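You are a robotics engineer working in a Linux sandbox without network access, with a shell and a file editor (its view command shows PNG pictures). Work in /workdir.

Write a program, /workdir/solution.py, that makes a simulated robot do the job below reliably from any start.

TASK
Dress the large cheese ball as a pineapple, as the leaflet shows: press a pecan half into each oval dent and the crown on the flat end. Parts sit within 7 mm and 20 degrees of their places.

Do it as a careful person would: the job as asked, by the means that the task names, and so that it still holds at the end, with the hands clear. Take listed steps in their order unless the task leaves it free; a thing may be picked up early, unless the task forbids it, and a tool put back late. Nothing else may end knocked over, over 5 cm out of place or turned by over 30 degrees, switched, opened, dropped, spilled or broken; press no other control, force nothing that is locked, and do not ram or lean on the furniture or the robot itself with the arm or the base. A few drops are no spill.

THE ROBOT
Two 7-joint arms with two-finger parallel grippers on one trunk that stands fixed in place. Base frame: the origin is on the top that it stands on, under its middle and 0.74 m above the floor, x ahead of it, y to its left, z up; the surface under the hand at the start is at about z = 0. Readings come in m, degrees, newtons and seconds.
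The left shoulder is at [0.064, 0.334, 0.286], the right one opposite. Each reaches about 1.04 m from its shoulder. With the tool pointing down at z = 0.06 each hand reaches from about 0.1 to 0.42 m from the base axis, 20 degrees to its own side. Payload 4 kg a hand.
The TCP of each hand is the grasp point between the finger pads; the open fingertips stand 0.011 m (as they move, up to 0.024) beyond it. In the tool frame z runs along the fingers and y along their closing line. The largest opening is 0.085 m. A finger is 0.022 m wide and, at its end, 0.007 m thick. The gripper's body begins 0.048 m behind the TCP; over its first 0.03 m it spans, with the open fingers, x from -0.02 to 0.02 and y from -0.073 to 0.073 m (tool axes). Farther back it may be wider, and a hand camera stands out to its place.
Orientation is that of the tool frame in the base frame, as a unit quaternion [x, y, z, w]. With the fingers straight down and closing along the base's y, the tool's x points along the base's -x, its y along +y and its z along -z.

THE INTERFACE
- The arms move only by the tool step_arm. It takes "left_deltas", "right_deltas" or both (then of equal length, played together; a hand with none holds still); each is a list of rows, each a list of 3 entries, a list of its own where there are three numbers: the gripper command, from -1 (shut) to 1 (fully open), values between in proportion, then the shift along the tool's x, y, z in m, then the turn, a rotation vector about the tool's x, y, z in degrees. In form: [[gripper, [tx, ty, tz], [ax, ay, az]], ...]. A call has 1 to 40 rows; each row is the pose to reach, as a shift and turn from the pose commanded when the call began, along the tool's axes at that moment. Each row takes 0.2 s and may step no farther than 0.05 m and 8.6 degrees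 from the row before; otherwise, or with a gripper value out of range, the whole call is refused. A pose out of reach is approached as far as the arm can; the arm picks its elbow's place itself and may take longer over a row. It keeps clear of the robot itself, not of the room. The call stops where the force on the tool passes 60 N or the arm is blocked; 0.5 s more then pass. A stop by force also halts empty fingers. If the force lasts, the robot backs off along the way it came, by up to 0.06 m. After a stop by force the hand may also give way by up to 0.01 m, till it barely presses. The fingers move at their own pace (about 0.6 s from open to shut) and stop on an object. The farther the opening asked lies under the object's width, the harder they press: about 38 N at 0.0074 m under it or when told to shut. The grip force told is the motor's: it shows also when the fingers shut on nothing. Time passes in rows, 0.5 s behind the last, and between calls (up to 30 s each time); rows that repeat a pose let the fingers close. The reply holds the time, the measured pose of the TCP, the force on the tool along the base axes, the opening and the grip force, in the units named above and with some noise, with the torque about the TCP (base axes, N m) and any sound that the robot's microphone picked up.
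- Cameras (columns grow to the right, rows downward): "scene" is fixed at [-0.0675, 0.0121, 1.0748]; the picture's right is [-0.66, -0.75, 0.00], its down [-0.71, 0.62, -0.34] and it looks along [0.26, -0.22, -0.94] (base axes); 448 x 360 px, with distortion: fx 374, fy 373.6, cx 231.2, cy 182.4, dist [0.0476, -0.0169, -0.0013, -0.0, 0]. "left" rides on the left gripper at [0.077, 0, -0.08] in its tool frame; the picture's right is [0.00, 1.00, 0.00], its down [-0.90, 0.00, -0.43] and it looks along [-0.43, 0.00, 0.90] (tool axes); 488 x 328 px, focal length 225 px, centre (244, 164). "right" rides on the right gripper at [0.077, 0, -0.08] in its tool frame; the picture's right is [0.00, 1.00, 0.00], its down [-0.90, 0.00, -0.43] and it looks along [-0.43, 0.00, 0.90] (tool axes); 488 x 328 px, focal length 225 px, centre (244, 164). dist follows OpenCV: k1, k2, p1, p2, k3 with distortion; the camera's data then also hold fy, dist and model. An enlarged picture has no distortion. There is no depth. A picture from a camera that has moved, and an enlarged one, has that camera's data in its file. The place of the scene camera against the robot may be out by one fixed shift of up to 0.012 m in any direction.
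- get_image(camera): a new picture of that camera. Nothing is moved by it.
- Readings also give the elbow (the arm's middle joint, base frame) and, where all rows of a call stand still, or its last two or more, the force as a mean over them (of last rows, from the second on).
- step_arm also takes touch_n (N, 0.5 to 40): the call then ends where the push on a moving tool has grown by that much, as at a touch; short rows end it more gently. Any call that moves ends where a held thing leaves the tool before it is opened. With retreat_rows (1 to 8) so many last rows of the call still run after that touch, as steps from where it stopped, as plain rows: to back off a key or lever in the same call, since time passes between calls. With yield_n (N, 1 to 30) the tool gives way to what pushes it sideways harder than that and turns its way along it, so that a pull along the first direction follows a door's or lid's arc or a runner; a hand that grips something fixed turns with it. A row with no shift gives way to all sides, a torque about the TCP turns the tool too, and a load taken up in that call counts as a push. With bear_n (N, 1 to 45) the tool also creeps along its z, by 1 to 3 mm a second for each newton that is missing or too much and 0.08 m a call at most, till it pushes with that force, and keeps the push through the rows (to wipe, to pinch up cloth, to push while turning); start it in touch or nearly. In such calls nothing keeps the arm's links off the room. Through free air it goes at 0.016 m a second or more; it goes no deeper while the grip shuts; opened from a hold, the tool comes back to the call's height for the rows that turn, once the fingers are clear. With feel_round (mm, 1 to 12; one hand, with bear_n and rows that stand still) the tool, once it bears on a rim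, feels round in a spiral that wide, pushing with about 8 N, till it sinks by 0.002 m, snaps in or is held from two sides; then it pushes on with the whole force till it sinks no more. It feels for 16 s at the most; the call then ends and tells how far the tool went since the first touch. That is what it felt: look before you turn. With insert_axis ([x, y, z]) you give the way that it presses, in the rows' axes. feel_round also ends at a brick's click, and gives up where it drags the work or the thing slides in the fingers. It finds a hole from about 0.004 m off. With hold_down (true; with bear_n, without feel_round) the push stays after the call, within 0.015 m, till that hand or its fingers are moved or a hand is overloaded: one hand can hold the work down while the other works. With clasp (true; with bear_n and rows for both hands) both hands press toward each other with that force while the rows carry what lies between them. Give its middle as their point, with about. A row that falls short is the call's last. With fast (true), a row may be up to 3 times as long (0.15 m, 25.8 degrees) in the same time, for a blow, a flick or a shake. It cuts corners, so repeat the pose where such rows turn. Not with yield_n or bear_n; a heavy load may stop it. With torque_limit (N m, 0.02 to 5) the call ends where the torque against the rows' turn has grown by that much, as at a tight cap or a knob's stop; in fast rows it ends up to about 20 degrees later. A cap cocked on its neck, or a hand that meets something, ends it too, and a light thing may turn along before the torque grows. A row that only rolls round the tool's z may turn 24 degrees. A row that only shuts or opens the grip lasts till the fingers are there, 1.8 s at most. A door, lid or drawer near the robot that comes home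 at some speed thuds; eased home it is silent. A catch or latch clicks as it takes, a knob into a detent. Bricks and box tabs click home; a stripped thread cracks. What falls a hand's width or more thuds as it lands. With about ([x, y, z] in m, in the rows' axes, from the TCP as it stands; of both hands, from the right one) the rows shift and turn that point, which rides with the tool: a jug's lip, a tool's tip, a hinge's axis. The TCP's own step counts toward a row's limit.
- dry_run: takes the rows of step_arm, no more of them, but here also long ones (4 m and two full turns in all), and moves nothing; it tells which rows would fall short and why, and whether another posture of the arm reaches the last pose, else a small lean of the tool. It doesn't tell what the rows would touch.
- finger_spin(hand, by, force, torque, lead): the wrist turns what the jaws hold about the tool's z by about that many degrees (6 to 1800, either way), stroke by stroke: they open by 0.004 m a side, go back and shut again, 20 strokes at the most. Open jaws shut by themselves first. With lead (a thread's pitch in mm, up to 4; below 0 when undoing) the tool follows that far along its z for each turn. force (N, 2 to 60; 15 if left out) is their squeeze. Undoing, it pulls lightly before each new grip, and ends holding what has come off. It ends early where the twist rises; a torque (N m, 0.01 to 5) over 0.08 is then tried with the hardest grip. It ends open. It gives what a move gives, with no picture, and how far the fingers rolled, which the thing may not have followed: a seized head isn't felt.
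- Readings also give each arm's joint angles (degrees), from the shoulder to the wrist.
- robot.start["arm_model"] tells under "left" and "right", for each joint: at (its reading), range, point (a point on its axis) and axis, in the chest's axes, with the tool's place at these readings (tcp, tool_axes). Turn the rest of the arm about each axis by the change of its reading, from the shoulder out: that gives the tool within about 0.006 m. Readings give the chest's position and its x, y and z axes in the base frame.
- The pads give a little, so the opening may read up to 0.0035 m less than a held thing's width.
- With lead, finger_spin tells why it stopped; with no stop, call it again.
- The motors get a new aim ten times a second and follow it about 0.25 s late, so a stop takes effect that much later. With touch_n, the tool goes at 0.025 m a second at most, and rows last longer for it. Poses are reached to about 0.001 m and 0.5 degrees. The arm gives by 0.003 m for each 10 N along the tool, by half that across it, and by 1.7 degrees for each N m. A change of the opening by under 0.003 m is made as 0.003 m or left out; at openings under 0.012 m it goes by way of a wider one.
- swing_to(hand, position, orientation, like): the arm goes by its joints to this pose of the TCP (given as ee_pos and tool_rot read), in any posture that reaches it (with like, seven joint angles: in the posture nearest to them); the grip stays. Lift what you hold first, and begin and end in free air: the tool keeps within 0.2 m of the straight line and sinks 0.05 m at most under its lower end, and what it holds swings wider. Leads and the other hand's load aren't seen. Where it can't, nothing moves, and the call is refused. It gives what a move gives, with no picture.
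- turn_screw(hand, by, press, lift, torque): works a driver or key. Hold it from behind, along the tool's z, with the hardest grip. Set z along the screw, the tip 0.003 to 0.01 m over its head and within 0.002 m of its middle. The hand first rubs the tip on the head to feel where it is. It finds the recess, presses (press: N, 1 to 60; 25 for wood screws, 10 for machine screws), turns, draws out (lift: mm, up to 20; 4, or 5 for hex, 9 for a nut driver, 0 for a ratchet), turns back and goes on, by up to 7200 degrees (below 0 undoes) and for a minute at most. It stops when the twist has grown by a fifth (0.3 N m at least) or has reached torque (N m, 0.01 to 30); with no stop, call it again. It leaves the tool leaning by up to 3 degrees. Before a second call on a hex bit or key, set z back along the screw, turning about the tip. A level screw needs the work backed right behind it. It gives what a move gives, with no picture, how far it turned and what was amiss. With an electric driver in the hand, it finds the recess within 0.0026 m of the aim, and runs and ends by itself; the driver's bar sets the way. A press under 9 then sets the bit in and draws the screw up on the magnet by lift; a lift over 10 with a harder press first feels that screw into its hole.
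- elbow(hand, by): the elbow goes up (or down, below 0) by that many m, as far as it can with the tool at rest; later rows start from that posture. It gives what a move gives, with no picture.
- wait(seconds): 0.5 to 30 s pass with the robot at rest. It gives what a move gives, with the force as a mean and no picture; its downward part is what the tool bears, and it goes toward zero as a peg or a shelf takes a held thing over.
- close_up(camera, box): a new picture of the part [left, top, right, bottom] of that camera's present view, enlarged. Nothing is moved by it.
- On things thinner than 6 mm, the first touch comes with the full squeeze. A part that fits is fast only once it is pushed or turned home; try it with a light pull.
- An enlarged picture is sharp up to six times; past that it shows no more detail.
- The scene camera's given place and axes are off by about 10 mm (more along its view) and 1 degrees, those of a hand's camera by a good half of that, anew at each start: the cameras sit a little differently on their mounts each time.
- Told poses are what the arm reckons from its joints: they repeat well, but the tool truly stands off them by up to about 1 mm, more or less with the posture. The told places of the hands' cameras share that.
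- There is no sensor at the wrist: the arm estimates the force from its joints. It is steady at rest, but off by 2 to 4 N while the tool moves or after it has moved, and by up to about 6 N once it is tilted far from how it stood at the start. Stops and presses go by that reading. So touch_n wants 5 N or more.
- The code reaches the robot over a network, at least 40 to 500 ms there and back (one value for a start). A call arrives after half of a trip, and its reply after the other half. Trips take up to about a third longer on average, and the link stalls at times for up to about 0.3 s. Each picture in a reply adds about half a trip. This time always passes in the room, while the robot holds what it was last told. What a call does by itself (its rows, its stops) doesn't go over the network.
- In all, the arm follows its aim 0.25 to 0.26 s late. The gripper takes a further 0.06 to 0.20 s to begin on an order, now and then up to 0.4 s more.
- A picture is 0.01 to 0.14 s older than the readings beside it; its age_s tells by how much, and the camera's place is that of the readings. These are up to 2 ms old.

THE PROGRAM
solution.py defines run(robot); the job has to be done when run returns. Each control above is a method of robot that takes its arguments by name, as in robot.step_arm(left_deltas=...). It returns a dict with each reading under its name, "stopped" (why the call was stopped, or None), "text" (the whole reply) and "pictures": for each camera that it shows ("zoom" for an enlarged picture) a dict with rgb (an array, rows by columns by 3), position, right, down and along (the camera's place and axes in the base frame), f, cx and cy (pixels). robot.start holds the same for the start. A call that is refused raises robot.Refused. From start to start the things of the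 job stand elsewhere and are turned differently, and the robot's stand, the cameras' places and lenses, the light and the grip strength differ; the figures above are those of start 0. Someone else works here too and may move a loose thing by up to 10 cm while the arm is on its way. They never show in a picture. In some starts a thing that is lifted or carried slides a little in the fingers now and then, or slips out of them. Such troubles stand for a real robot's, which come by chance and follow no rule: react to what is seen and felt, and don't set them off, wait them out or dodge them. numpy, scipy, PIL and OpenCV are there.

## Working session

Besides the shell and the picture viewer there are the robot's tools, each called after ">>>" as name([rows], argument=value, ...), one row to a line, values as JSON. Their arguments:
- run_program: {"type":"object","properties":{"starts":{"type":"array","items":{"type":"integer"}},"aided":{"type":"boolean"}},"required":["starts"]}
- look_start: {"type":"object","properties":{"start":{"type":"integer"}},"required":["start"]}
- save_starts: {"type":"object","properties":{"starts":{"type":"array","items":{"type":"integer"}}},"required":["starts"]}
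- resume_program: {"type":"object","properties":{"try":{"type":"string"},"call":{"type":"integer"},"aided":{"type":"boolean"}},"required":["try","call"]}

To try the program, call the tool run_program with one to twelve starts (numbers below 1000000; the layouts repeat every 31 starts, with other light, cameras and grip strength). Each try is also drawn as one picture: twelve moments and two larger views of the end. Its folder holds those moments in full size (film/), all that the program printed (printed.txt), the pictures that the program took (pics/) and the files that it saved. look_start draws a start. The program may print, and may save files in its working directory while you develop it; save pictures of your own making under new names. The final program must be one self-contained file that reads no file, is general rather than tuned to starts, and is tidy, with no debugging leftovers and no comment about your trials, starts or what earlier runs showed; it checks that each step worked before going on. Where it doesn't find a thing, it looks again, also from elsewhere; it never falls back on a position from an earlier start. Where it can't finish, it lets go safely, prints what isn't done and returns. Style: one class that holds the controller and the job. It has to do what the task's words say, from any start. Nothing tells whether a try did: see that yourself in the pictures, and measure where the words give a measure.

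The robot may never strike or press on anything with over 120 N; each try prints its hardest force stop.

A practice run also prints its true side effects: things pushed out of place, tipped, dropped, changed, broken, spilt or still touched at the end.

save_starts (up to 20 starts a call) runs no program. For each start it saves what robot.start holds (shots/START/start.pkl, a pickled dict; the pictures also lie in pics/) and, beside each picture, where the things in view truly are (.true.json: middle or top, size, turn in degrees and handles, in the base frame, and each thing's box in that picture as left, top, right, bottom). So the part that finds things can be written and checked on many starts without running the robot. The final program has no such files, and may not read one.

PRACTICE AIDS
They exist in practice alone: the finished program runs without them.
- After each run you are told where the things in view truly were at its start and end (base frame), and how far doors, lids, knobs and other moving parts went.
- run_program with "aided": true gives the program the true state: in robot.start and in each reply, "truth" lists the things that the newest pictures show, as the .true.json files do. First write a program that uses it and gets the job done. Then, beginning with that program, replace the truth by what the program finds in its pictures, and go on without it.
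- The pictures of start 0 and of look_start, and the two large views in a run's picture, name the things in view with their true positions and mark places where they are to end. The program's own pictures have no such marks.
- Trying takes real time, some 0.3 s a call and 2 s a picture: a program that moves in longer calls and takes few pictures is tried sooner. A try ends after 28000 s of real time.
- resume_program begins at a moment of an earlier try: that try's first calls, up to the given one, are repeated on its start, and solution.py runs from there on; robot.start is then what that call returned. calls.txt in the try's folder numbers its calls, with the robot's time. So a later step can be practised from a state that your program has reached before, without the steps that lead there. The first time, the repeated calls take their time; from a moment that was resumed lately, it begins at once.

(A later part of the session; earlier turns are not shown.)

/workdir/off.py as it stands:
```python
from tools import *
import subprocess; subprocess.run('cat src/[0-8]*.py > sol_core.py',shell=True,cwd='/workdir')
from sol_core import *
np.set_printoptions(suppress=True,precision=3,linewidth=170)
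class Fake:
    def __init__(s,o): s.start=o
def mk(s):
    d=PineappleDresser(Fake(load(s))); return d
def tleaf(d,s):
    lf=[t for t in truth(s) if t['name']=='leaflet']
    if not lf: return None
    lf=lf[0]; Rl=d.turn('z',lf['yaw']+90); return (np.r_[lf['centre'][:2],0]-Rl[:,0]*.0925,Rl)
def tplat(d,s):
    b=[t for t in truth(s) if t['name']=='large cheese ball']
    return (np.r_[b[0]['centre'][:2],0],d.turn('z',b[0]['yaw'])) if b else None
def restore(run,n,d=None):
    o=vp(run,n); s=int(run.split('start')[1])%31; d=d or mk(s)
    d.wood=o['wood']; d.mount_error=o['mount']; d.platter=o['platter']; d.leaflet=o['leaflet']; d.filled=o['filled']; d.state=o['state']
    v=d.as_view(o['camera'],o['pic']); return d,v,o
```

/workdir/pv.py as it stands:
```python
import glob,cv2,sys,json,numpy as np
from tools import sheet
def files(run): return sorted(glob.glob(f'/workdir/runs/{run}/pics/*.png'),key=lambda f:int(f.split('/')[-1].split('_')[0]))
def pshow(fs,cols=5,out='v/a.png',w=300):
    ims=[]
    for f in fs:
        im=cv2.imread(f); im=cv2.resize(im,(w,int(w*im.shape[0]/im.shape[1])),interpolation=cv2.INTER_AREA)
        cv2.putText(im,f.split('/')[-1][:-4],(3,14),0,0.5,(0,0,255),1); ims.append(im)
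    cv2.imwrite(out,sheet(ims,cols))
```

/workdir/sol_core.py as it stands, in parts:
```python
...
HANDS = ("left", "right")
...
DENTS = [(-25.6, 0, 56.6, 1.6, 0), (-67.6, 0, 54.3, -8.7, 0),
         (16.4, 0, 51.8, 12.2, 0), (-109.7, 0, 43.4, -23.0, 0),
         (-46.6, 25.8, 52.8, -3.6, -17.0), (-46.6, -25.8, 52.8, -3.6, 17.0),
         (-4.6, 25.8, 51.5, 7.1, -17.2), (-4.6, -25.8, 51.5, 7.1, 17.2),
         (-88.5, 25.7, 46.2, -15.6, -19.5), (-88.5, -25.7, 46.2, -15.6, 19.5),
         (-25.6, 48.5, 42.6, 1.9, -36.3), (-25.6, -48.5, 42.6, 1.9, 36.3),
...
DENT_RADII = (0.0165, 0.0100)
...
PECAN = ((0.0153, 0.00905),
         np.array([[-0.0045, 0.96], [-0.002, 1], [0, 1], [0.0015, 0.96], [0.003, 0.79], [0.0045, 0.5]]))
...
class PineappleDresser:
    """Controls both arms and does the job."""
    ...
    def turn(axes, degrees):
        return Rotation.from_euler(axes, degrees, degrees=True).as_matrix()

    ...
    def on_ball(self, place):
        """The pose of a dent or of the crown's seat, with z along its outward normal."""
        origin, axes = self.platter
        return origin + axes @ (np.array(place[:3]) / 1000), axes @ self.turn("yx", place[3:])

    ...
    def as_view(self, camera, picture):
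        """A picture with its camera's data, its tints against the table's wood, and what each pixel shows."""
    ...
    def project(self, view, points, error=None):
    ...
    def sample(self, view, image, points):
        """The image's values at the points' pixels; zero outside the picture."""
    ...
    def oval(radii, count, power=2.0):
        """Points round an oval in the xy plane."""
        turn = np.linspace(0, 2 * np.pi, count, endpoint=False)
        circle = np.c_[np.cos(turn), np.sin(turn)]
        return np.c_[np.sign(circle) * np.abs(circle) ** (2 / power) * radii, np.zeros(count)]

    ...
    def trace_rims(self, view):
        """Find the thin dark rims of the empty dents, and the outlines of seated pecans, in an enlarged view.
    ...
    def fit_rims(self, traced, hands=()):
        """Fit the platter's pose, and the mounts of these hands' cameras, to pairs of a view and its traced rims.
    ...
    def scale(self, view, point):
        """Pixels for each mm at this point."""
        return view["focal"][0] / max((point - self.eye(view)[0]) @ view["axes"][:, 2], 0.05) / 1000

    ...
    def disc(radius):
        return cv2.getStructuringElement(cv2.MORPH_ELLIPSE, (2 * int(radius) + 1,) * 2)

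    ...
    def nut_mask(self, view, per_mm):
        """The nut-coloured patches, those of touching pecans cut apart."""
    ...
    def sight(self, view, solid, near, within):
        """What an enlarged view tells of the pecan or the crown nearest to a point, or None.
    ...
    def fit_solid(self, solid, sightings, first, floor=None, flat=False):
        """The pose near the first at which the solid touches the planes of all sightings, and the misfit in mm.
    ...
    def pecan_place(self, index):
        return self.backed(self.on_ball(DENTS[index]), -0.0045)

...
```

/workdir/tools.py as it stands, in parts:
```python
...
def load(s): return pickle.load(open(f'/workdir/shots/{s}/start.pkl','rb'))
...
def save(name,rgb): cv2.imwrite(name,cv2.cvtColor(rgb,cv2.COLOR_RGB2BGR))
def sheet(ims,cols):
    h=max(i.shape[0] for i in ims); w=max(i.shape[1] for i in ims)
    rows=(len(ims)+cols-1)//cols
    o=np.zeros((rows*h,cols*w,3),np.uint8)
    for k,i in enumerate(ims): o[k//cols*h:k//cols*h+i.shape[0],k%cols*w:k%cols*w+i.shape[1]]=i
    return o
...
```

```bash
cd /workdir && ls e0*.txt; python3 - <<'EOF'
import numpy as np,glob
from sol_core import *
np.set_printoptions(suppress=True,precision=1,linewidth=170)
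d=PineappleDresser.__new__(PineappleDresser)
A=[]
for f in ('e072.txt','e076.txt'):
  for l in open(f):
    if ':' not in l: continue
    n,r=l.split(':')
    b,p,c=r.split('|'); b=np.array(b.split(),float); P=np.array([q.split() for q in p.split(';')],float); d.platter=(np.r_[b[:2]/1e3,0],d.turn('z',b[2]))
    E=[]
    for i in range(14):
        pl,R=d.pecan_place(i); k=np.linalg.norm(P[:,:3]/1e3-pl,axis=1).argmin(); e=(P[k,:3]-pl*1e3)@R
        E.append(e if np.linalg.norm(e)<10 else [np.nan]*3)
    E=np.array(E); A.append(E); print(n,'median',np.nanmedian(E,0),'x',E[:,0])
A=np.array(A); print(np.nanmedian(A,0).T); print(np.nanmean(A,0).T); print(np.nanstd(A,0).T); print(np.nanmedian(A,(0,1)))
EOF
python3 - <<'EOF'
from pv import *
fs=files('076_start137'); z=[f for f in fs if 'zoom' in f][-16:]
pshow(z,4,w=380)
EOF
cat src/25_scene.py | sed -n 105,211p
```

```text
e068.txt
e071.txt
e072.txt
e076.txt
124 median [-0.2  0.2  0.1] x [-0.5 -0.7 -0.3 -0.4 -0.1 -0.2  2.   1.  -0.3 -0.2 -0.4  0.2  0.4  2. ]
125 median [-1.4 -0.1  0.1] x [-1.5 -2.6 -2.3 -1.2 -1.1 -2.1 -1.   0.1 -4.2 -1.2 -0.5 -1.6 -0.9 -1.8]
126 median [-1.3 -0.5  0.2] x [-1.5 -1.7  3.9 -2.6 -1.  -1.1 -2.9 -2.  -1.1 -4.3 -2.4  0.3 -0.7 -0.1]
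127 median [-0.7  0.   0.1] x [-0.5 -1.7  0.7 -0.3 -1.1 -0.1  1.1 -1.  -0.1 -4.2 -1.5  0.4 -0.9 -1.9]
128 median [-0.4  1.   0.2] x [-1.4 -1.  -0.3 -1.8  0.4 -0.8 -0.  -0.5  1.1 -0.3 -0.2 -2.6  0.1 -1.1]
129 median [-0.3  0.3 -0.1] x [-0.5 -1.7 -1.3 -1.7 -1.2  nan  0.1  0.1 -0.3 -0.1 -0.7  1.6 -0.1  0.3]
130 median [0.1 1.1 0.2] x [-1.6 -1.7  0.7 -0.4 -0.1 -0.2 -1.   1.  -1.2  0.6  0.6  0.2  0.4  0.9]
131 median [-1.2  0.5  0.1] x [-1.6 -1.7  0.9 -1.3 -1.1 -1.2 -0.9 -0.  -0.1 -0.2 -1.4 -1.7 -0.7 -3.2]
132 median [0.4 0.2 0.1] x [ 0.2 -0.6  1.7  0.   0.9  0.4  0.7  0.2  0.5  2.7  1.3  1.   0.3  0.2]
133 median [-1.   0.   0.1] x [-1.5 -2.6  nan -1.6 -0.1 -1.1 -1.  -1.  -2.2 -0.1  0.4  0.4 -0.9 -0.9]
134 median [-0.5  0.2 -0. ] x [-0.7 -1.  -1.  -0.7 -0.3 -1.4  0.1  0.2 -0.5 -3.   1.2 -0.5  0.1  0.5]
135 median [-1.4  0.1  0. ] x [-0.5 -1.7 -1.3 -2.6 -2.1 -2.1  0.1 -1.  -1.1 -2.1 -0.6 -1.5  0.2 -4. ]
136 median [-1.7 -0.6 -0. ] x [-1.7 -1.1 -2.  -2.4 -1.7 -1.  -1.2 -0.7 -2.2 -4.5 -1.1 -0.3 -3.7 -1.9]
137 median [-2.4  0.5  0.2] x [-3.4 -2.1 -2.3 -1.7 -1.8 -1.7 -2.3 -1.9 -2.7 -6.8 -4.7 -2.7 -3.7 -2.4]
138 median [0.4 0.2 0. ] x [-1.5 -1.7  2.8 -0.3  0.4 -0.6 -0.5  0.5  0.4 -1.8  0.4  1.5  2.   1.3]
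139 median [-0.5 -0.   0. ] x [-0.5 -1.7 -0.3 -1.3 -0.7 -0.6  0.5 -0.4 -0.6 -0.5 -0.7  0.5  0.1  0.2]
140 median [-0.3  0.   0.1] x [ 0.5  0.3 -0.3 -0.3 -1.1 -0.1 -1.  -1.  -1.2 -0.2 -1.6  0.5 -0.8  0.1]
141 median [-1.   0.1  0.2] x [-1.5 -1.7 -1.3 -0.3 -1.1 -0.1 -1.  -1.  -0.2 -2.1 -0.6 -1.6 -0.8 -0.8]
142 median [-0.6  0.1  0.1] x [ 0.5 -0.7 -1.3 -1.6 -1.1 -0.1  0.1  0.  -0.3 -0.1 -0.6 -0.6 -0.8 -0.9]
143 median [-2.2  1.5  0.2] x [-2.5 -2.7 -2.3 -2.6 -2.6 -2.7 -2.5 -1.5 -0.7 -0.8 -1.5 -0.7 -1.7 -2.1]
144 median [-1.2  1.2  0.3] x [-1.5 -1.7 -1.3 -1.2 -0.6 -1.5  0.6 -1.4 -0.7 -1.7  1.4  0.5  0.1 -1.8]
145 median [-0.7  1.   0.1] x [-1.6 -0.8 -1.3 -0.5  0.3 -0.7  1.5 -0.6  0.4 -1.  -1.3  0.1 -0.7 -1.3]
146 median [-0.6  1.   0.4] x [-0.5 -1.7  0.7 -0.4 -2.1  1.   1.1 -0.8 -2.2 -4.3 -0.7  0.7  0.1 -0.7]
147 median [-2.1  0.6  0.3] x [-1.5 -4.9 -2.1 -2.9 -1.8 -1.7 -0.6 -1.3 -4.2 -1.8 -2.  -2.2 -2.5 -2.7]
[[-1.5 -1.7 -1.  -1.2 -1.1 -0.8 -0.3 -0.7 -0.6 -1.1 -0.6  0.2 -0.7 -0.9]
 [ 0.2  0.2  0.3  0.1  0.3 -0.8  0.4  0.2  0.9  0.6  2.2 -1.2  1.8 -0.9]
 [-0.1  0.5 -0.5  0.6  0.1  0.2  0.1  0.1  0.7  0.7  0.1 -0.1  0.1 -0.2]]
[[-1.1 -1.6 -0.4 -1.3 -0.9 -0.9 -0.3 -0.5 -1.  -1.6 -0.7 -0.3 -0.6 -0.9]
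 [ 0.3  0.4  0.1  0.5  0.5 -0.4  0.6  0.1  0.7  0.7  2.  -1.2  1.9 -0.9]
 [-0.1  0.5 -0.4  0.6  0.2  0.3 -0.  -0.   0.6  0.6  0.  -0.1  0.1 -0.1]]
[[0.9 1.  1.6 0.9 0.9 0.9 1.2 0.8 1.3 2.  1.3 1.2 1.2 1.4]
 [0.4 0.7 0.7 0.8 0.8 1.1 1.  0.7 0.8 0.8 0.6 0.7 0.7 0.6]
 [0.  0.1 0.3 0.3 0.3 0.3 0.3 0.3 0.3 0.3 0.3 0.3 0.3 0.3]]
[-0.8  0.3  0.1]
    def trace_rims(self, view):
        """Find the thin dark rims of the empty dents, and the outlines of seated pecans, in an enlarged view.

        Gives points on the rims in the platter's frame, their pixels and the rims' normals in the picture.
        """
        eye, rims = self.eye(view)[0], []
        for index, dent in enumerate(DENTS):
            middle, axes = self.on_ball(dent)
            if self.unit(eye - middle) @ axes[:, 2] > 0.5:
                rim = self.oval(PECAN[0], 24) + 0.0045 * UP if index in self.filled else self.oval(DENT_RADII, 24)
                rims.append(rim @ self.turn("yx", dent[3:]).T + np.array(dent[:3]) / 1000)
        if not rims:
            return np.empty((0, 3)), np.empty((0, 2)), np.empty((0, 2))
        rims = np.array(rims)
        per_mm = self.scale(view, self.on_ball(BALL_TOP)[0])
        shade = view["light"] + view["blue"]
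        dark = cv2.GaussianBlur(shade, (0, 0), 1.5 * per_mm) - cv2.GaussianBlur(shade, (0, 0), 0.3 * per_mm)
        cheese = cv2.morphologyEx((view["kinds"] == CHEESE).astype(np.uint8), cv2.MORPH_CLOSE, self.disc(2 * per_mm))
        dark[cv2.erode(cheese, self.disc(1.8 * per_mm)) == 0] = 0
        if self.filled:
            nuts = cv2.GaussianBlur(self.nut_mask(view, per_mm).astype(np.float32), (0, 0), 0.6 * per_mm)
            dark += 0.24 * nuts * (1 - nuts)
        wide = cv2.GaussianBlur(np.clip(dark, 0, 0.06), (0, 0), 0.8 * per_mm)
        few = rims[:, ::2].reshape(-1, 3)
        place = self.search(lambda places: self.sample(view, wide, self.set_out(few, places)).sum(1),
                            np.insert(self.place_of(self.platter), 2, 0),
                            [0.009, 0.009, 0.001 if self.calibrated else 0.012, 5], 4000)
        pixels = self.project(view, self.set_out(rims.reshape(-1, 3), place[None])[0]).reshape(len(rims), -1, 2)
        normals = self.unit(np.roll(pixels, -1, 1) - np.roll(pixels, 1, 1))[..., ::-1] * [1, -1]
        steps = np.linspace(-1.6, 1.6, 41) * per_mm
        across = pixels[..., None, :] + normals[..., None, :] * steps[:, None]
        depth = map_coordinates(dark, [across[..., 1], across[..., 0]], order=1)
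        found = (depth.max(-1) > 0.015) & (np.abs(depth.argmax(-1) - 20) < 19)
        found &= (found.mean(1) > 0.45)[:, None]
        return rims[found], (pixels + normals * steps[depth.argmax(-1)][..., None])[found], normals[found]

    def fit_rims(self, traced, hands=()):
        """Fit the platter's pose, and the mounts of these hands' cameras, to pairs of a view and its traced rims.

        Each view may also be a little out of place, as the arm is. Gives the median misfit in pixels.
        """
        count = 3 + 6 * len(hands)
        first = np.r_[self.place_of(self.platter), np.zeros(count - 3 + 3 * len(traced))]
        leeway = np.r_[0.05, 0.05, 10, np.tile([0.004] * 3 + [0.006] * 3, len(hands)), [0.0007] * 3 * len(traced)]

        def mounts(x):
            return self.mount_error | dict(zip(hands, x[3:count].reshape(-1, 6)))

        def misfit(x):
            place, errors, parts = np.insert(x[:3], 2, 0)[None], mounts(x), []
            for (view, (points, pixels, normals)), shift in zip(traced, x[count:].reshape(-1, 3)):
                shown = self.project(view, self.set_out(points, place)[0] + shift, errors[view["camera"]])
                parts.append(((shown - pixels) * normals).sum(1))
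            return np.concatenate(parts)

        x = least_squares(lambda x: np.r_[misfit(x) / 1.5, (x - first) / leeway], first, x_scale=leeway,
                          loss="soft_l1", f_scale=1.5).x
        self.platter, self.mount_error = (np.r_[x[:2], 0], self.turn("z", x[2])), mounts(x)
        return np.median(np.abs(misfit(x)))

    def study_ball(self, hand, count):
        """Enlarged views of the ball from well different sides, each with its traced rims; and the whole views."""
        traced, whole, earlier, turned = [], [], [], 0 if self.calibrated else 70
        for _ in range(count + 3):
            if len(traced) == count or not self.look_at(self.on_ball(BALL_TOP)[0], 0.2, [hand], earlier, 35, turned):
                break
            earlier.append(self.aim[hand][1])
            whole.append(self.photo(hand))
            if self.match_platter(whole[-1], 0.02 if traced else 0.12):
                self.take_note(whole[-1])
                view = self.photo(hand, self.on_ball(BALL_TOP)[0], 0.075)
                rims = self.trace_rims(view)
                if len(rims[0]) >= 40:
                    traced.append((view, rims))
        return traced, whole

    def calibrate(self):
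        """The dents show at once where the platter stands and how each hand's camera sits on its mount."""
        self.calibrated = False
        traced, whole = (right + left for right, left in zip(self.study_ball("right", 4), self.study_ball("left", 4)))
        hands = [hand for hand in HANDS if sum(view["camera"] == hand for view, _ in traced) >= 2]
        if not hands:
            self.find_platter([self.photo(camera) for camera in self.mount_error])
            raise Setback("the ball's dents are not seen")
        traced = [pair for pair in traced if pair[0]["camera"] in hands]
        self.fit_rims(traced, hands)
        self.hands, self.calibrated = hands, True
        misfit = self.fit_rims([(view, self.trace_rims(view)) for view, _ in traced], hands)
        if misfit > 1.5 or np.abs(list(self.mount_error.values())).max() > 0.045:
            self.mount_error, self.calibrated = {camera: np.zeros(6) for camera in self.mount_error}, False
            raise Setback("the views of the ball's dents do not agree")
        leaflet, share = self.match(whole, self.leaflet_pattern(), self.place_of(self.leaflet), [0.03, 0.03, 4], 4000)
        if share > 0.7:
            self.leaflet = leaflet

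    def locate_platter(self):
        """Measure the platter's pose anew, but keep the old one where the two agree."""
        before, traced = self.platter, []
        for hand in sorted(self.hands, key=lambda hand: hand != self.active):
            if len(traced) < 2 and (hand == self.active or not self.held):
                traced += self.study_ball(hand, 3)[0]
        if len(traced) < 2 or self.fit_rims(traced) > 2.5:
            return
        ends = np.array([[-0.11, 0, 0], [0.06, 0, 0]])
        shift = ends @ (self.platter[1] - before[1]).T + self.platter[0] - before[0]
        if np.linalg.norm(shift, axis=1).max() < 0.0025:
            self.platter = before
```

View /workdir/v/a.png

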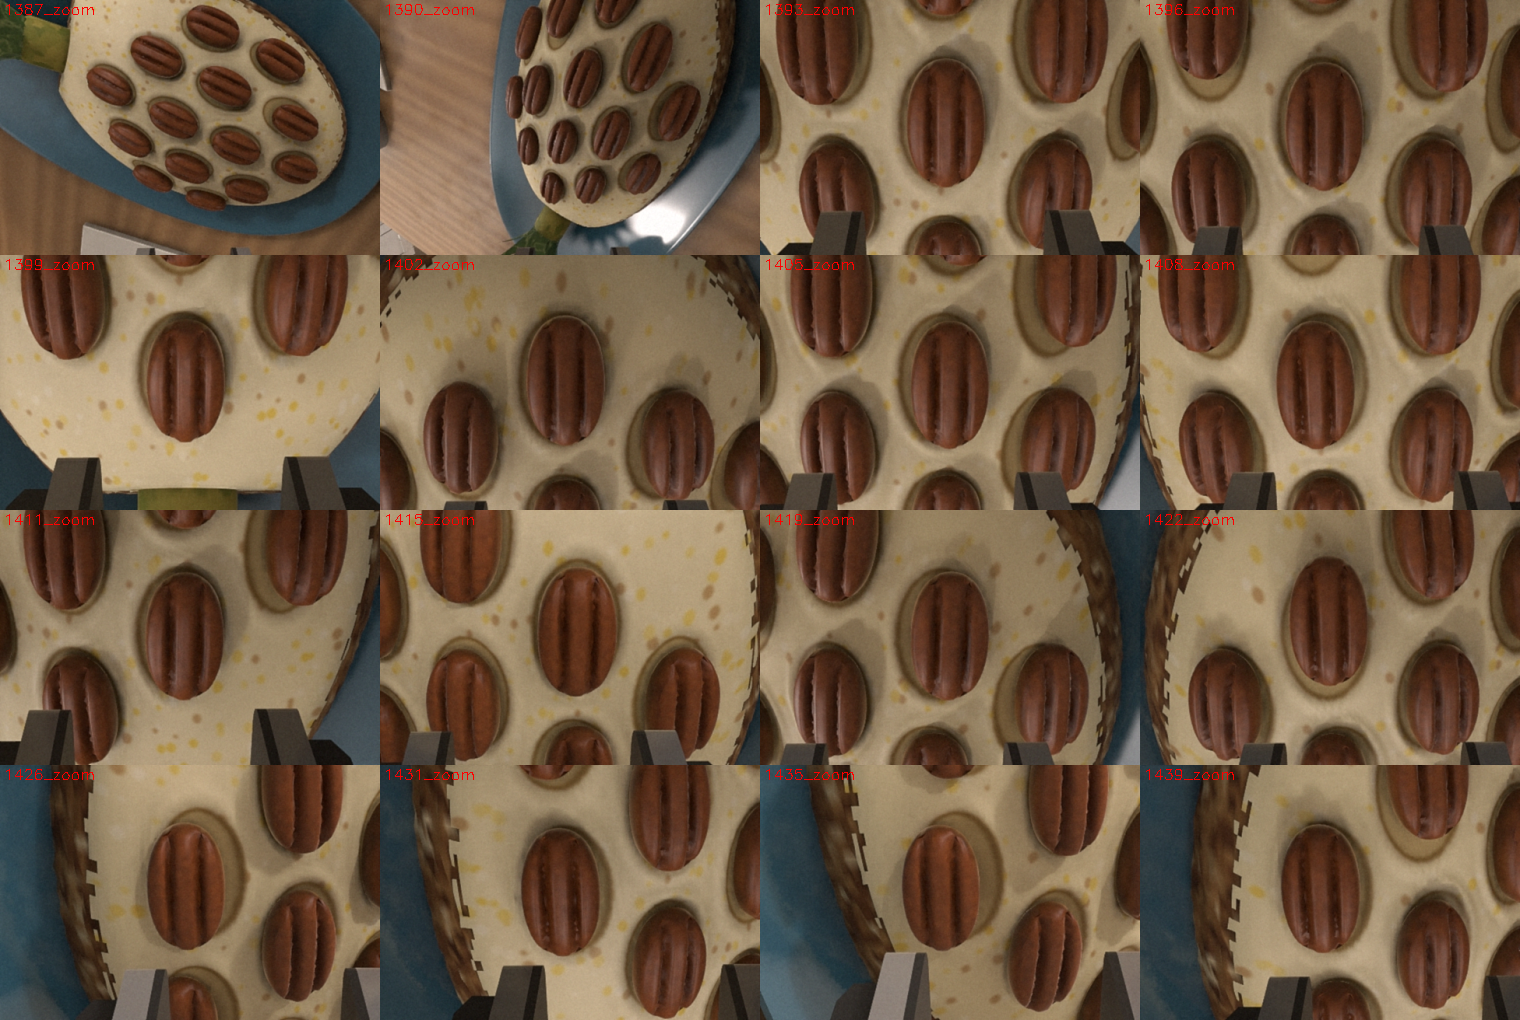

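```bash
cd /workdir && cat runs/076_start137/pics/1422_zoom.json; echo; cat r129.py | head -30; sed -n 1,48p src/20_views.py
```

```text
{"position": [0.4539, -0.0178, 0.1744], "right": [0.5429, -0.7703, 0.3347], "down": [-0.742, -0.2534, 0.6206], "along": [-0.3931, -0.5852, -0.7092], "f": 988.1, "cx": 273.2, "cy": 199.1, "age_s": 0.051}
from off import *
from pv import files,pshow
import os
num=lambda x:int(x.split('/')[-1].split('_')[0])
F=files('072_start129')
def pic(f):
    p=json.load(open(f[:-3]+'json')); p['rgb']=cv2.cvtColor(cv2.imread(f),cv2.COLOR_BGR2RGB); return p
def cam(f,st):
    c=f.split('_')[-1][:-4]
    if c!='zoom': return c
    # the camera of the last whole picture with about the same place, else by focal/wood
    P=np.array(json.load(open(f[:-3]+'json'))['position']); i=F.index(f)
    for g in F[i::-1]:
        if 'zoom' not in g and 'scene' not in g: return g.split('_')[-1][:-4]
d=mk(129)
for c,p in d.robot.start['pictures'].items(): d.as_view(c,p)
d.platter=(np.array([.191,.047,0]),d.turn('z',-88))
if os.path.exists('r129.pkl'): d.mount_error,d.platter,d.leaflet=pickle.load(open('r129.pkl','rb'))
else:
    d.find_leaflet([d.as_view(c,p) for c,p in d.robot.start['pictures'].items()])
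    Z=[f for f in F if 'zoom' in f][:8]; V=[d.as_view(cam(f,0),pic(f)) for f in Z]
    print([v['camera'] for v in V])
    print(d.fit_rims([(v,d.trace_rims(v)) for v in V],HANDS)); d.calibrated=True
    print(d.fit_rims([(v,d.trace_rims(v)) for v in V],HANDS),d.place_of(d.platter))
    pickle.dump((d.mount_error,d.platter,d.leaflet),open('r129.pkl','wb'))
d.calibrated=True
TRUE=np.array([.147,.096,.053])
def cluster():
    out=[]
    for f in F:

    # ------------------------------------------------------------------ pictures

    def as_view(self, camera, picture):
        """A picture with its camera's data, its tints against the table's wood, and what each pixel shows."""
        log = np.log(cv2.GaussianBlur(picture["rgb"].astype(np.float32), (0, 0), 0.8) + 4)
        red, blue, light = log[..., 0] - log[..., 1], log[..., 2] - log[..., 1], log[..., 1]
        if camera not in self.wood:
            wooden = (red - blue > 0.42) & (red > 0.12) & (light > 3.3)
            self.wood[camera] = np.median(red[wooden]), np.median(blue[wooden])
        red, blue = red - self.wood[camera][0], blue - self.wood[camera][1]
        rules = {GREEN: (red < -0.34) & (blue < 0.17) | (red + 0.25 * blue < -0.21) & (blue < 0),
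                 BLUE: (red < -0.33) & (blue > 0.25),
                 NUT: red > np.interp(blue, (-0.2, 0, 0.2), (0.19, 0.13, -0.03)), ELSE: light < 3.2,
                 WHITE: (red < -0.11) & (blue > 0.19), CHEESE: (red < -0.085) & (red > -0.26),
                 WOOD: (red > -0.085) & (np.abs(blue) < 0.2)}
        kinds = np.select(list(rules.values()), list(rules), ELSE).astype(np.uint8)
        axes = Rotation.from_matrix(np.c_[picture["right"], picture["down"], picture["along"]]).as_matrix()
        return {"camera": camera, "position": np.array(picture["position"]), "axes": axes,
                "focal": np.array([picture["f"], picture.get("fy") or picture["f"]]),
                "centre": np.array([picture["cx"], picture["cy"]]) - 0.5, "lens": np.array(picture.get("dist", ())),
                "red": red, "blue": blue, "light": light, "kinds": kinds}

    def eye(self, view, error=None):
        """The pose of a view's camera, corrected for the error of its mount."""
        error = self.mount_error[view["camera"]] if error is None else error
        return view["position"] + view["axes"] @ error[:3], view["axes"] @ Rotation.from_rotvec(error[3:]).as_matrix()

    def project(self, view, points, error=None):
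        position, axes = self.eye(view, error)
        local = (points - position) @ axes
        flat = np.clip(local[..., :2] / np.maximum(local[..., 2:], 1e-4), -2, 2)
        if view["lens"].any():
            squared = np.minimum((flat ** 2).sum(-1, keepdims=True), 2.0)
            flat = flat * (1 + squared * (view["lens"][0] + squared * view["lens"][1]))
        return flat * view["focal"] + view["centre"]

    def rays(self, view, pixels):
        flat = ideal = (np.asarray(pixels, float) - view["centre"]) / view["focal"]
        for _ in range(4 if view["lens"].any() else 0):
            squared = (ideal ** 2).sum(-1, keepdims=True)
            ideal = flat / (1 + squared * (view["lens"][0] + squared * view["lens"][1]))
        return self.unit(np.concatenate([ideal, np.ones_like(ideal[..., :1])], -1) @ self.eye(view)[1].T)

    def on_level(self, view, pixels, height):
        """Where the rays through the pixels meet the level plane at this height."""
        position, rays = self.eye(view)[0], self.rays(view, pixels)
        return position + rays * (height - position[2]) / np.minimum(rays[..., 2:], -1e-3)
```

```bash
cd /workdir && cat > r137.py <<'EOF'
from off import *
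from pv import files
def pic(f):
    p=json.load(open(f[:-3]+'json')); p['rgb']=cv2.cvtColor(cv2.imread(f),cv2.COLOR_BGR2RGB); return p
def cam(F,f):
    for g in F[F.index(f)::-1]:
        if 'zoom' not in g and 'scene' not in g: return g.split('_')[-1][:-4]
def go(start,b0,b1,ims):
    F=files('076_start%d'%start); d=mk(start%31)
    d.wood={}
    for c in HANDS: d.as_view(c,pic([f for f in F if f.endswith(c+'.png')][0]))
    d.platter=(np.r_[np.array(b0[:2])/1e3,0],d.turn('z',b0[2]))
    Z=[f for f in F if 'zoom' in f]; V=[d.as_view(cam(F,f),pic(f)) for f in Z[:8]]
    d.fit_rims([(v,d.trace_rims(v)) for v in V],HANDS); d.calibrated=True
    m=d.fit_rims([(v,d.trace_rims(v)) for v in V],HANDS); own=d.platter
    true0=np.r_[np.array(b0[:2])/1e3,0]
    print(start,'fit %.2f'%m,'own platter - true start (ball axes, mm)',((own[0]-true0)@own[1]*1e3).round(1),'true end - start',((np.r_[b1[:2],0]-np.r_[b0[:2],0])@own[1]).round(1))
    for i,f in enumerate(Z[-14:]):
        p=pic(f); v=d.as_view(cam(F,f),p); floor,A=dent=d.on_ball(DENTS[i]); place=d.pecan_place(i)
        s=d.sight(v,PECAN,place[0],.012); (c,R),mis=d.fit_solid(PECAN,[s],place,dent,True); e=(c-place[0])@A*1e3
        # the rim where it shows
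        per=d.scale(v,floor); shade=v['light']+v['blue']
        dark=cv2.GaussianBlur(shade,(0,0),1.5*per)-cv2.GaussianBlur(shade,(0,0),.3*per)
        nut=cv2.dilate(d.nut_mask(v,per),d.disc(.9*per)); dark[nut>0]=0; dark=np.clip(dark,0,.08)
        rims=[]
        for j in range(14):
            fj,Aj=d.on_ball(DENTS[j])
            if np.linalg.norm(fj-floor)<.045: rims.append(fj+d.oval(DENT_RADII,120)@Aj.T)
        rims=np.concatenate(rims); sh=np.mgrid[-4:4.01:.2,-4:4.01:.2,0:1].reshape(3,-1).T/1e3
        sc=d.sample(v,dark,rims[None]+(sh@A.T)[:,None]).sum(1); k=sh[sc.argmax()]
        print('  ',i,'as the program sees it',e[:2].round(1),'rim shift',(k[:2]*1e3).round(1),'off the rim',(e[:2]-k[:2]*1e3).round(1))
        if start==137 and i in (8,9,10):
            im=cv2.resize(p['rgb'],None,fx=1.1,fy=1.1)
            for q in d.project(v,rims[::3]+A@k): cv2.circle(im,tuple(int(x) for x in (q+.5)*1.1),1,(0,255,0),-1)
            for q in d.project(v,c+d.oval(PECAN[0],40)@R.T): cv2.circle(im,tuple(int(x) for x in (q+.5)*1.1),1,(0,255,255),-1)
            ims.append(im)
ims=[]
go(137,(326,-184,-145),(324,-184,-145),ims); go(147,(329,-171,-85),(329,-171,-85),ims); go(143,(367,-208,-91),(366,-208,-91),ims)
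save('v/a.png',sheet(ims,3))
EOF
python3 r137.py
```

```text
137 fit 0.28 own platter - true start (ball axes, mm) [-1.4 -0.3  0. ] true end - start [ 1.6 -1.2  0. ]
   0 as the program sees it [-0.6 -1. ] rim shift [ 0.6 -1.6] off the rim [-1.2  0.6]
   1 as the program sees it [ 0.4 -0.9] rim shift [ 0.6 -1.6] off the rim [-0.2  0.7]
   2 as the program sees it [ 0.8 -0.7] rim shift [ 0.4 -1.2] off the rim [0.4 0.5]
   3 as the program sees it [ 0.4 -0.8] rim shift [ 0.8 -1.2] off the rim [-0.4  0.4]
   4 as the program sees it [ 1.  -0.2] rim shift [ 0.4 -1.4] off the rim [0.6 1.2]
   5 as the program sees it [ 1.4 -3.3] rim shift [ 1.  -1.6] off the rim [ 0.4 -1.7]
   6 as the program sees it [ 0.6 -1. ] rim shift [ 1.  -1.8] off the rim [-0.4  0.8]
   7 as the program sees it [ 0.2 -1.5] rim shift [ 0.2 -1.8] off the rim [-0.   0.3]
   8 as the program sees it [-0.   0.5] rim shift [ 1.  -1.8] off the rim [-1.   2.3]
   9 as the program sees it [-3.8 -0.4] rim shift [ 1.  -1.2] off the rim [-4.8  0.8]
   10 as the program sees it [-0.2  1.3] rim shift [ 1.2 -1.2] off the rim [-1.4  2.5]
   11 as the program sees it [ 0.2 -2.5] rim shift [ 1.  -0.8] off the rim [-0.8 -1.7]
   12 as the program sees it [-0.4  2.1] rim shift [ 1.2 -1.6] off the rim [-1.6  3.7]
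   13 as the program sees it [ 0.2 -2.5] rim shift [ 1.4 -1. ] off the rim [-1.2 -1.5]
147 fit 0.24 own platter - true start (ball axes, mm) [-1.7  0.7  0. ] true end - start [0. 0. 0.]
   0 as the program sees it [1.2 0.9] rim shift [0.6 0.4] off the rim [0.6 0.5]
   1 as the program sees it [-3.1  0.2] rim shift [0.6 0.2] off the rim [-3.7  0. ]
   2 as the program sees it [-0.2  1.2] rim shift [0. 0.] off the rim [-0.2  1.2]
   3 as the program sees it [-0.8  0.4] rim shift [0.4 0.6] off the rim [-1.2 -0.2]
   4 as the program sees it [0.2 0.9] rim shift [0.4 0. ] off the rim [-0.2  0.9]
   5 as the program sees it [ 0.8 -0.4] rim shift [0.2 0.6] off the rim [ 0.6 -1. ]
   6 as the program sees it [1.8 0.4] rim shift [0.4 0.6] off the rim [ 1.4 -0.2]
   7 as the program sees it [-0.2 -0.3] rim shift [-0.6 -0.2] off the rim [ 0.4 -0.1]
   8 as the program sees it [-3.1  0.1] rim shift [ 0.2 -0.4] off the rim [-3.3  0.5]
   9 as the program sees it [0.6 0.4] rim shift [0.6 0.2] off the rim [-0.   0.2]
   10 as the program sees it [-0.5  2.3] rim shift [ 0.  -0.6] off the rim [-0.5  2.9]
   11 as the program sees it [-0.7 -0.9] rim shift [-0.8  0. ] off the rim [ 0.1 -0.9]
   12 as the program sees it [-0.9  2.7] rim shift [ 0.  -0.2] off the rim [-0.9  2.9]
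   13 as the program sees it [-1. -1.] rim shift [-0.6  0.4] off the rim [-0.4 -1.4]
143 fit 0.26 own platter - true start (ball axes, mm) [-1.1  1.   0. ] true end - start [ 0. -1.  0.]
   0 as the program sees it [-2.5 -0.7] rim shift [-1.2 -1. ] off the rim [-1.3  0.3]
   1 as the program sees it [-3.3 -0. ] rim shift [-1.2 -1.4] off the rim [-2.1  1.4]
   2 as the program sees it [-1.4 -0.4] rim shift [-1.2 -1.4] off the rim [-0.2  1. ]
   3 as the program sees it [-2.9  0.1] rim shift [-0.4 -0.8] off the rim [-2.5  0.9]
   4 as the program sees it [-2.   0.3] rim shift [-1.  -1.2] off the rim [-1.   1.5]
   5 as the program sees it [-2.5 -0.5] rim shift [-1.2 -0.8] off the rim [-1.3  0.3]
   6 as the program sees it [-1.9  0.1] rim shift [-1.2 -1. ] off the rim [-0.7  1.1]
   7 as the program sees it [-1.1 -0.5] rim shift [-1.2 -0.6] off the rim [0.1 0.1]
   8 as the program sees it [-0.9  0.2] rim shift [-0.8 -1.4] off the rim [-0.1  1.6]
   9 as the program sees it [0.2 0. ] rim shift [ 0. -1.] off the rim [0.2 1. ]
   10 as the program sees it [-1.   2.2] rim shift [-0.6 -1.2] off the rim [-0.4  3.4]
   11 as the program sees it [ 0.6 -1.8] rim shift [-0.4 -0.2] off the rim [ 1.  -1.6]
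   12 as the program sees it [-0.6  0.8] rim shift [-0.6 -1.2] off the rim [0. 2.]
   13 as the program sees it [-0.  -1.7] rim shift [ 0.  -0.2] off the rim [-0.  -1.5]
```

View /workdir/v/a.png

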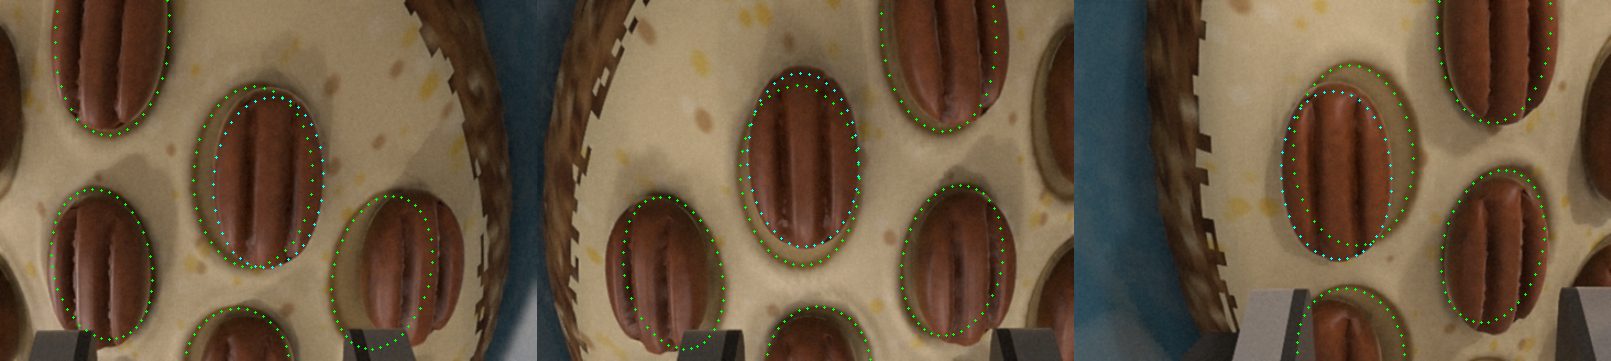

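```bash
cd /workdir && cmp solution.py runs/076_start147/solution.py && md5sum solution.py; cat runs/076_start*/printed.txt | sort | uniq -c
```

```text
220470be18d8af72f390c03fb18b3eae  solution.py
     13 Setback: a pecan has left its place.
      3 Setback: it is not where it was seen.
      1 Setback: its shape is not seen clearly.
      1 Setback: nowhere to park the left arm.
      2 Setback: the fingers closed on nothing.
```

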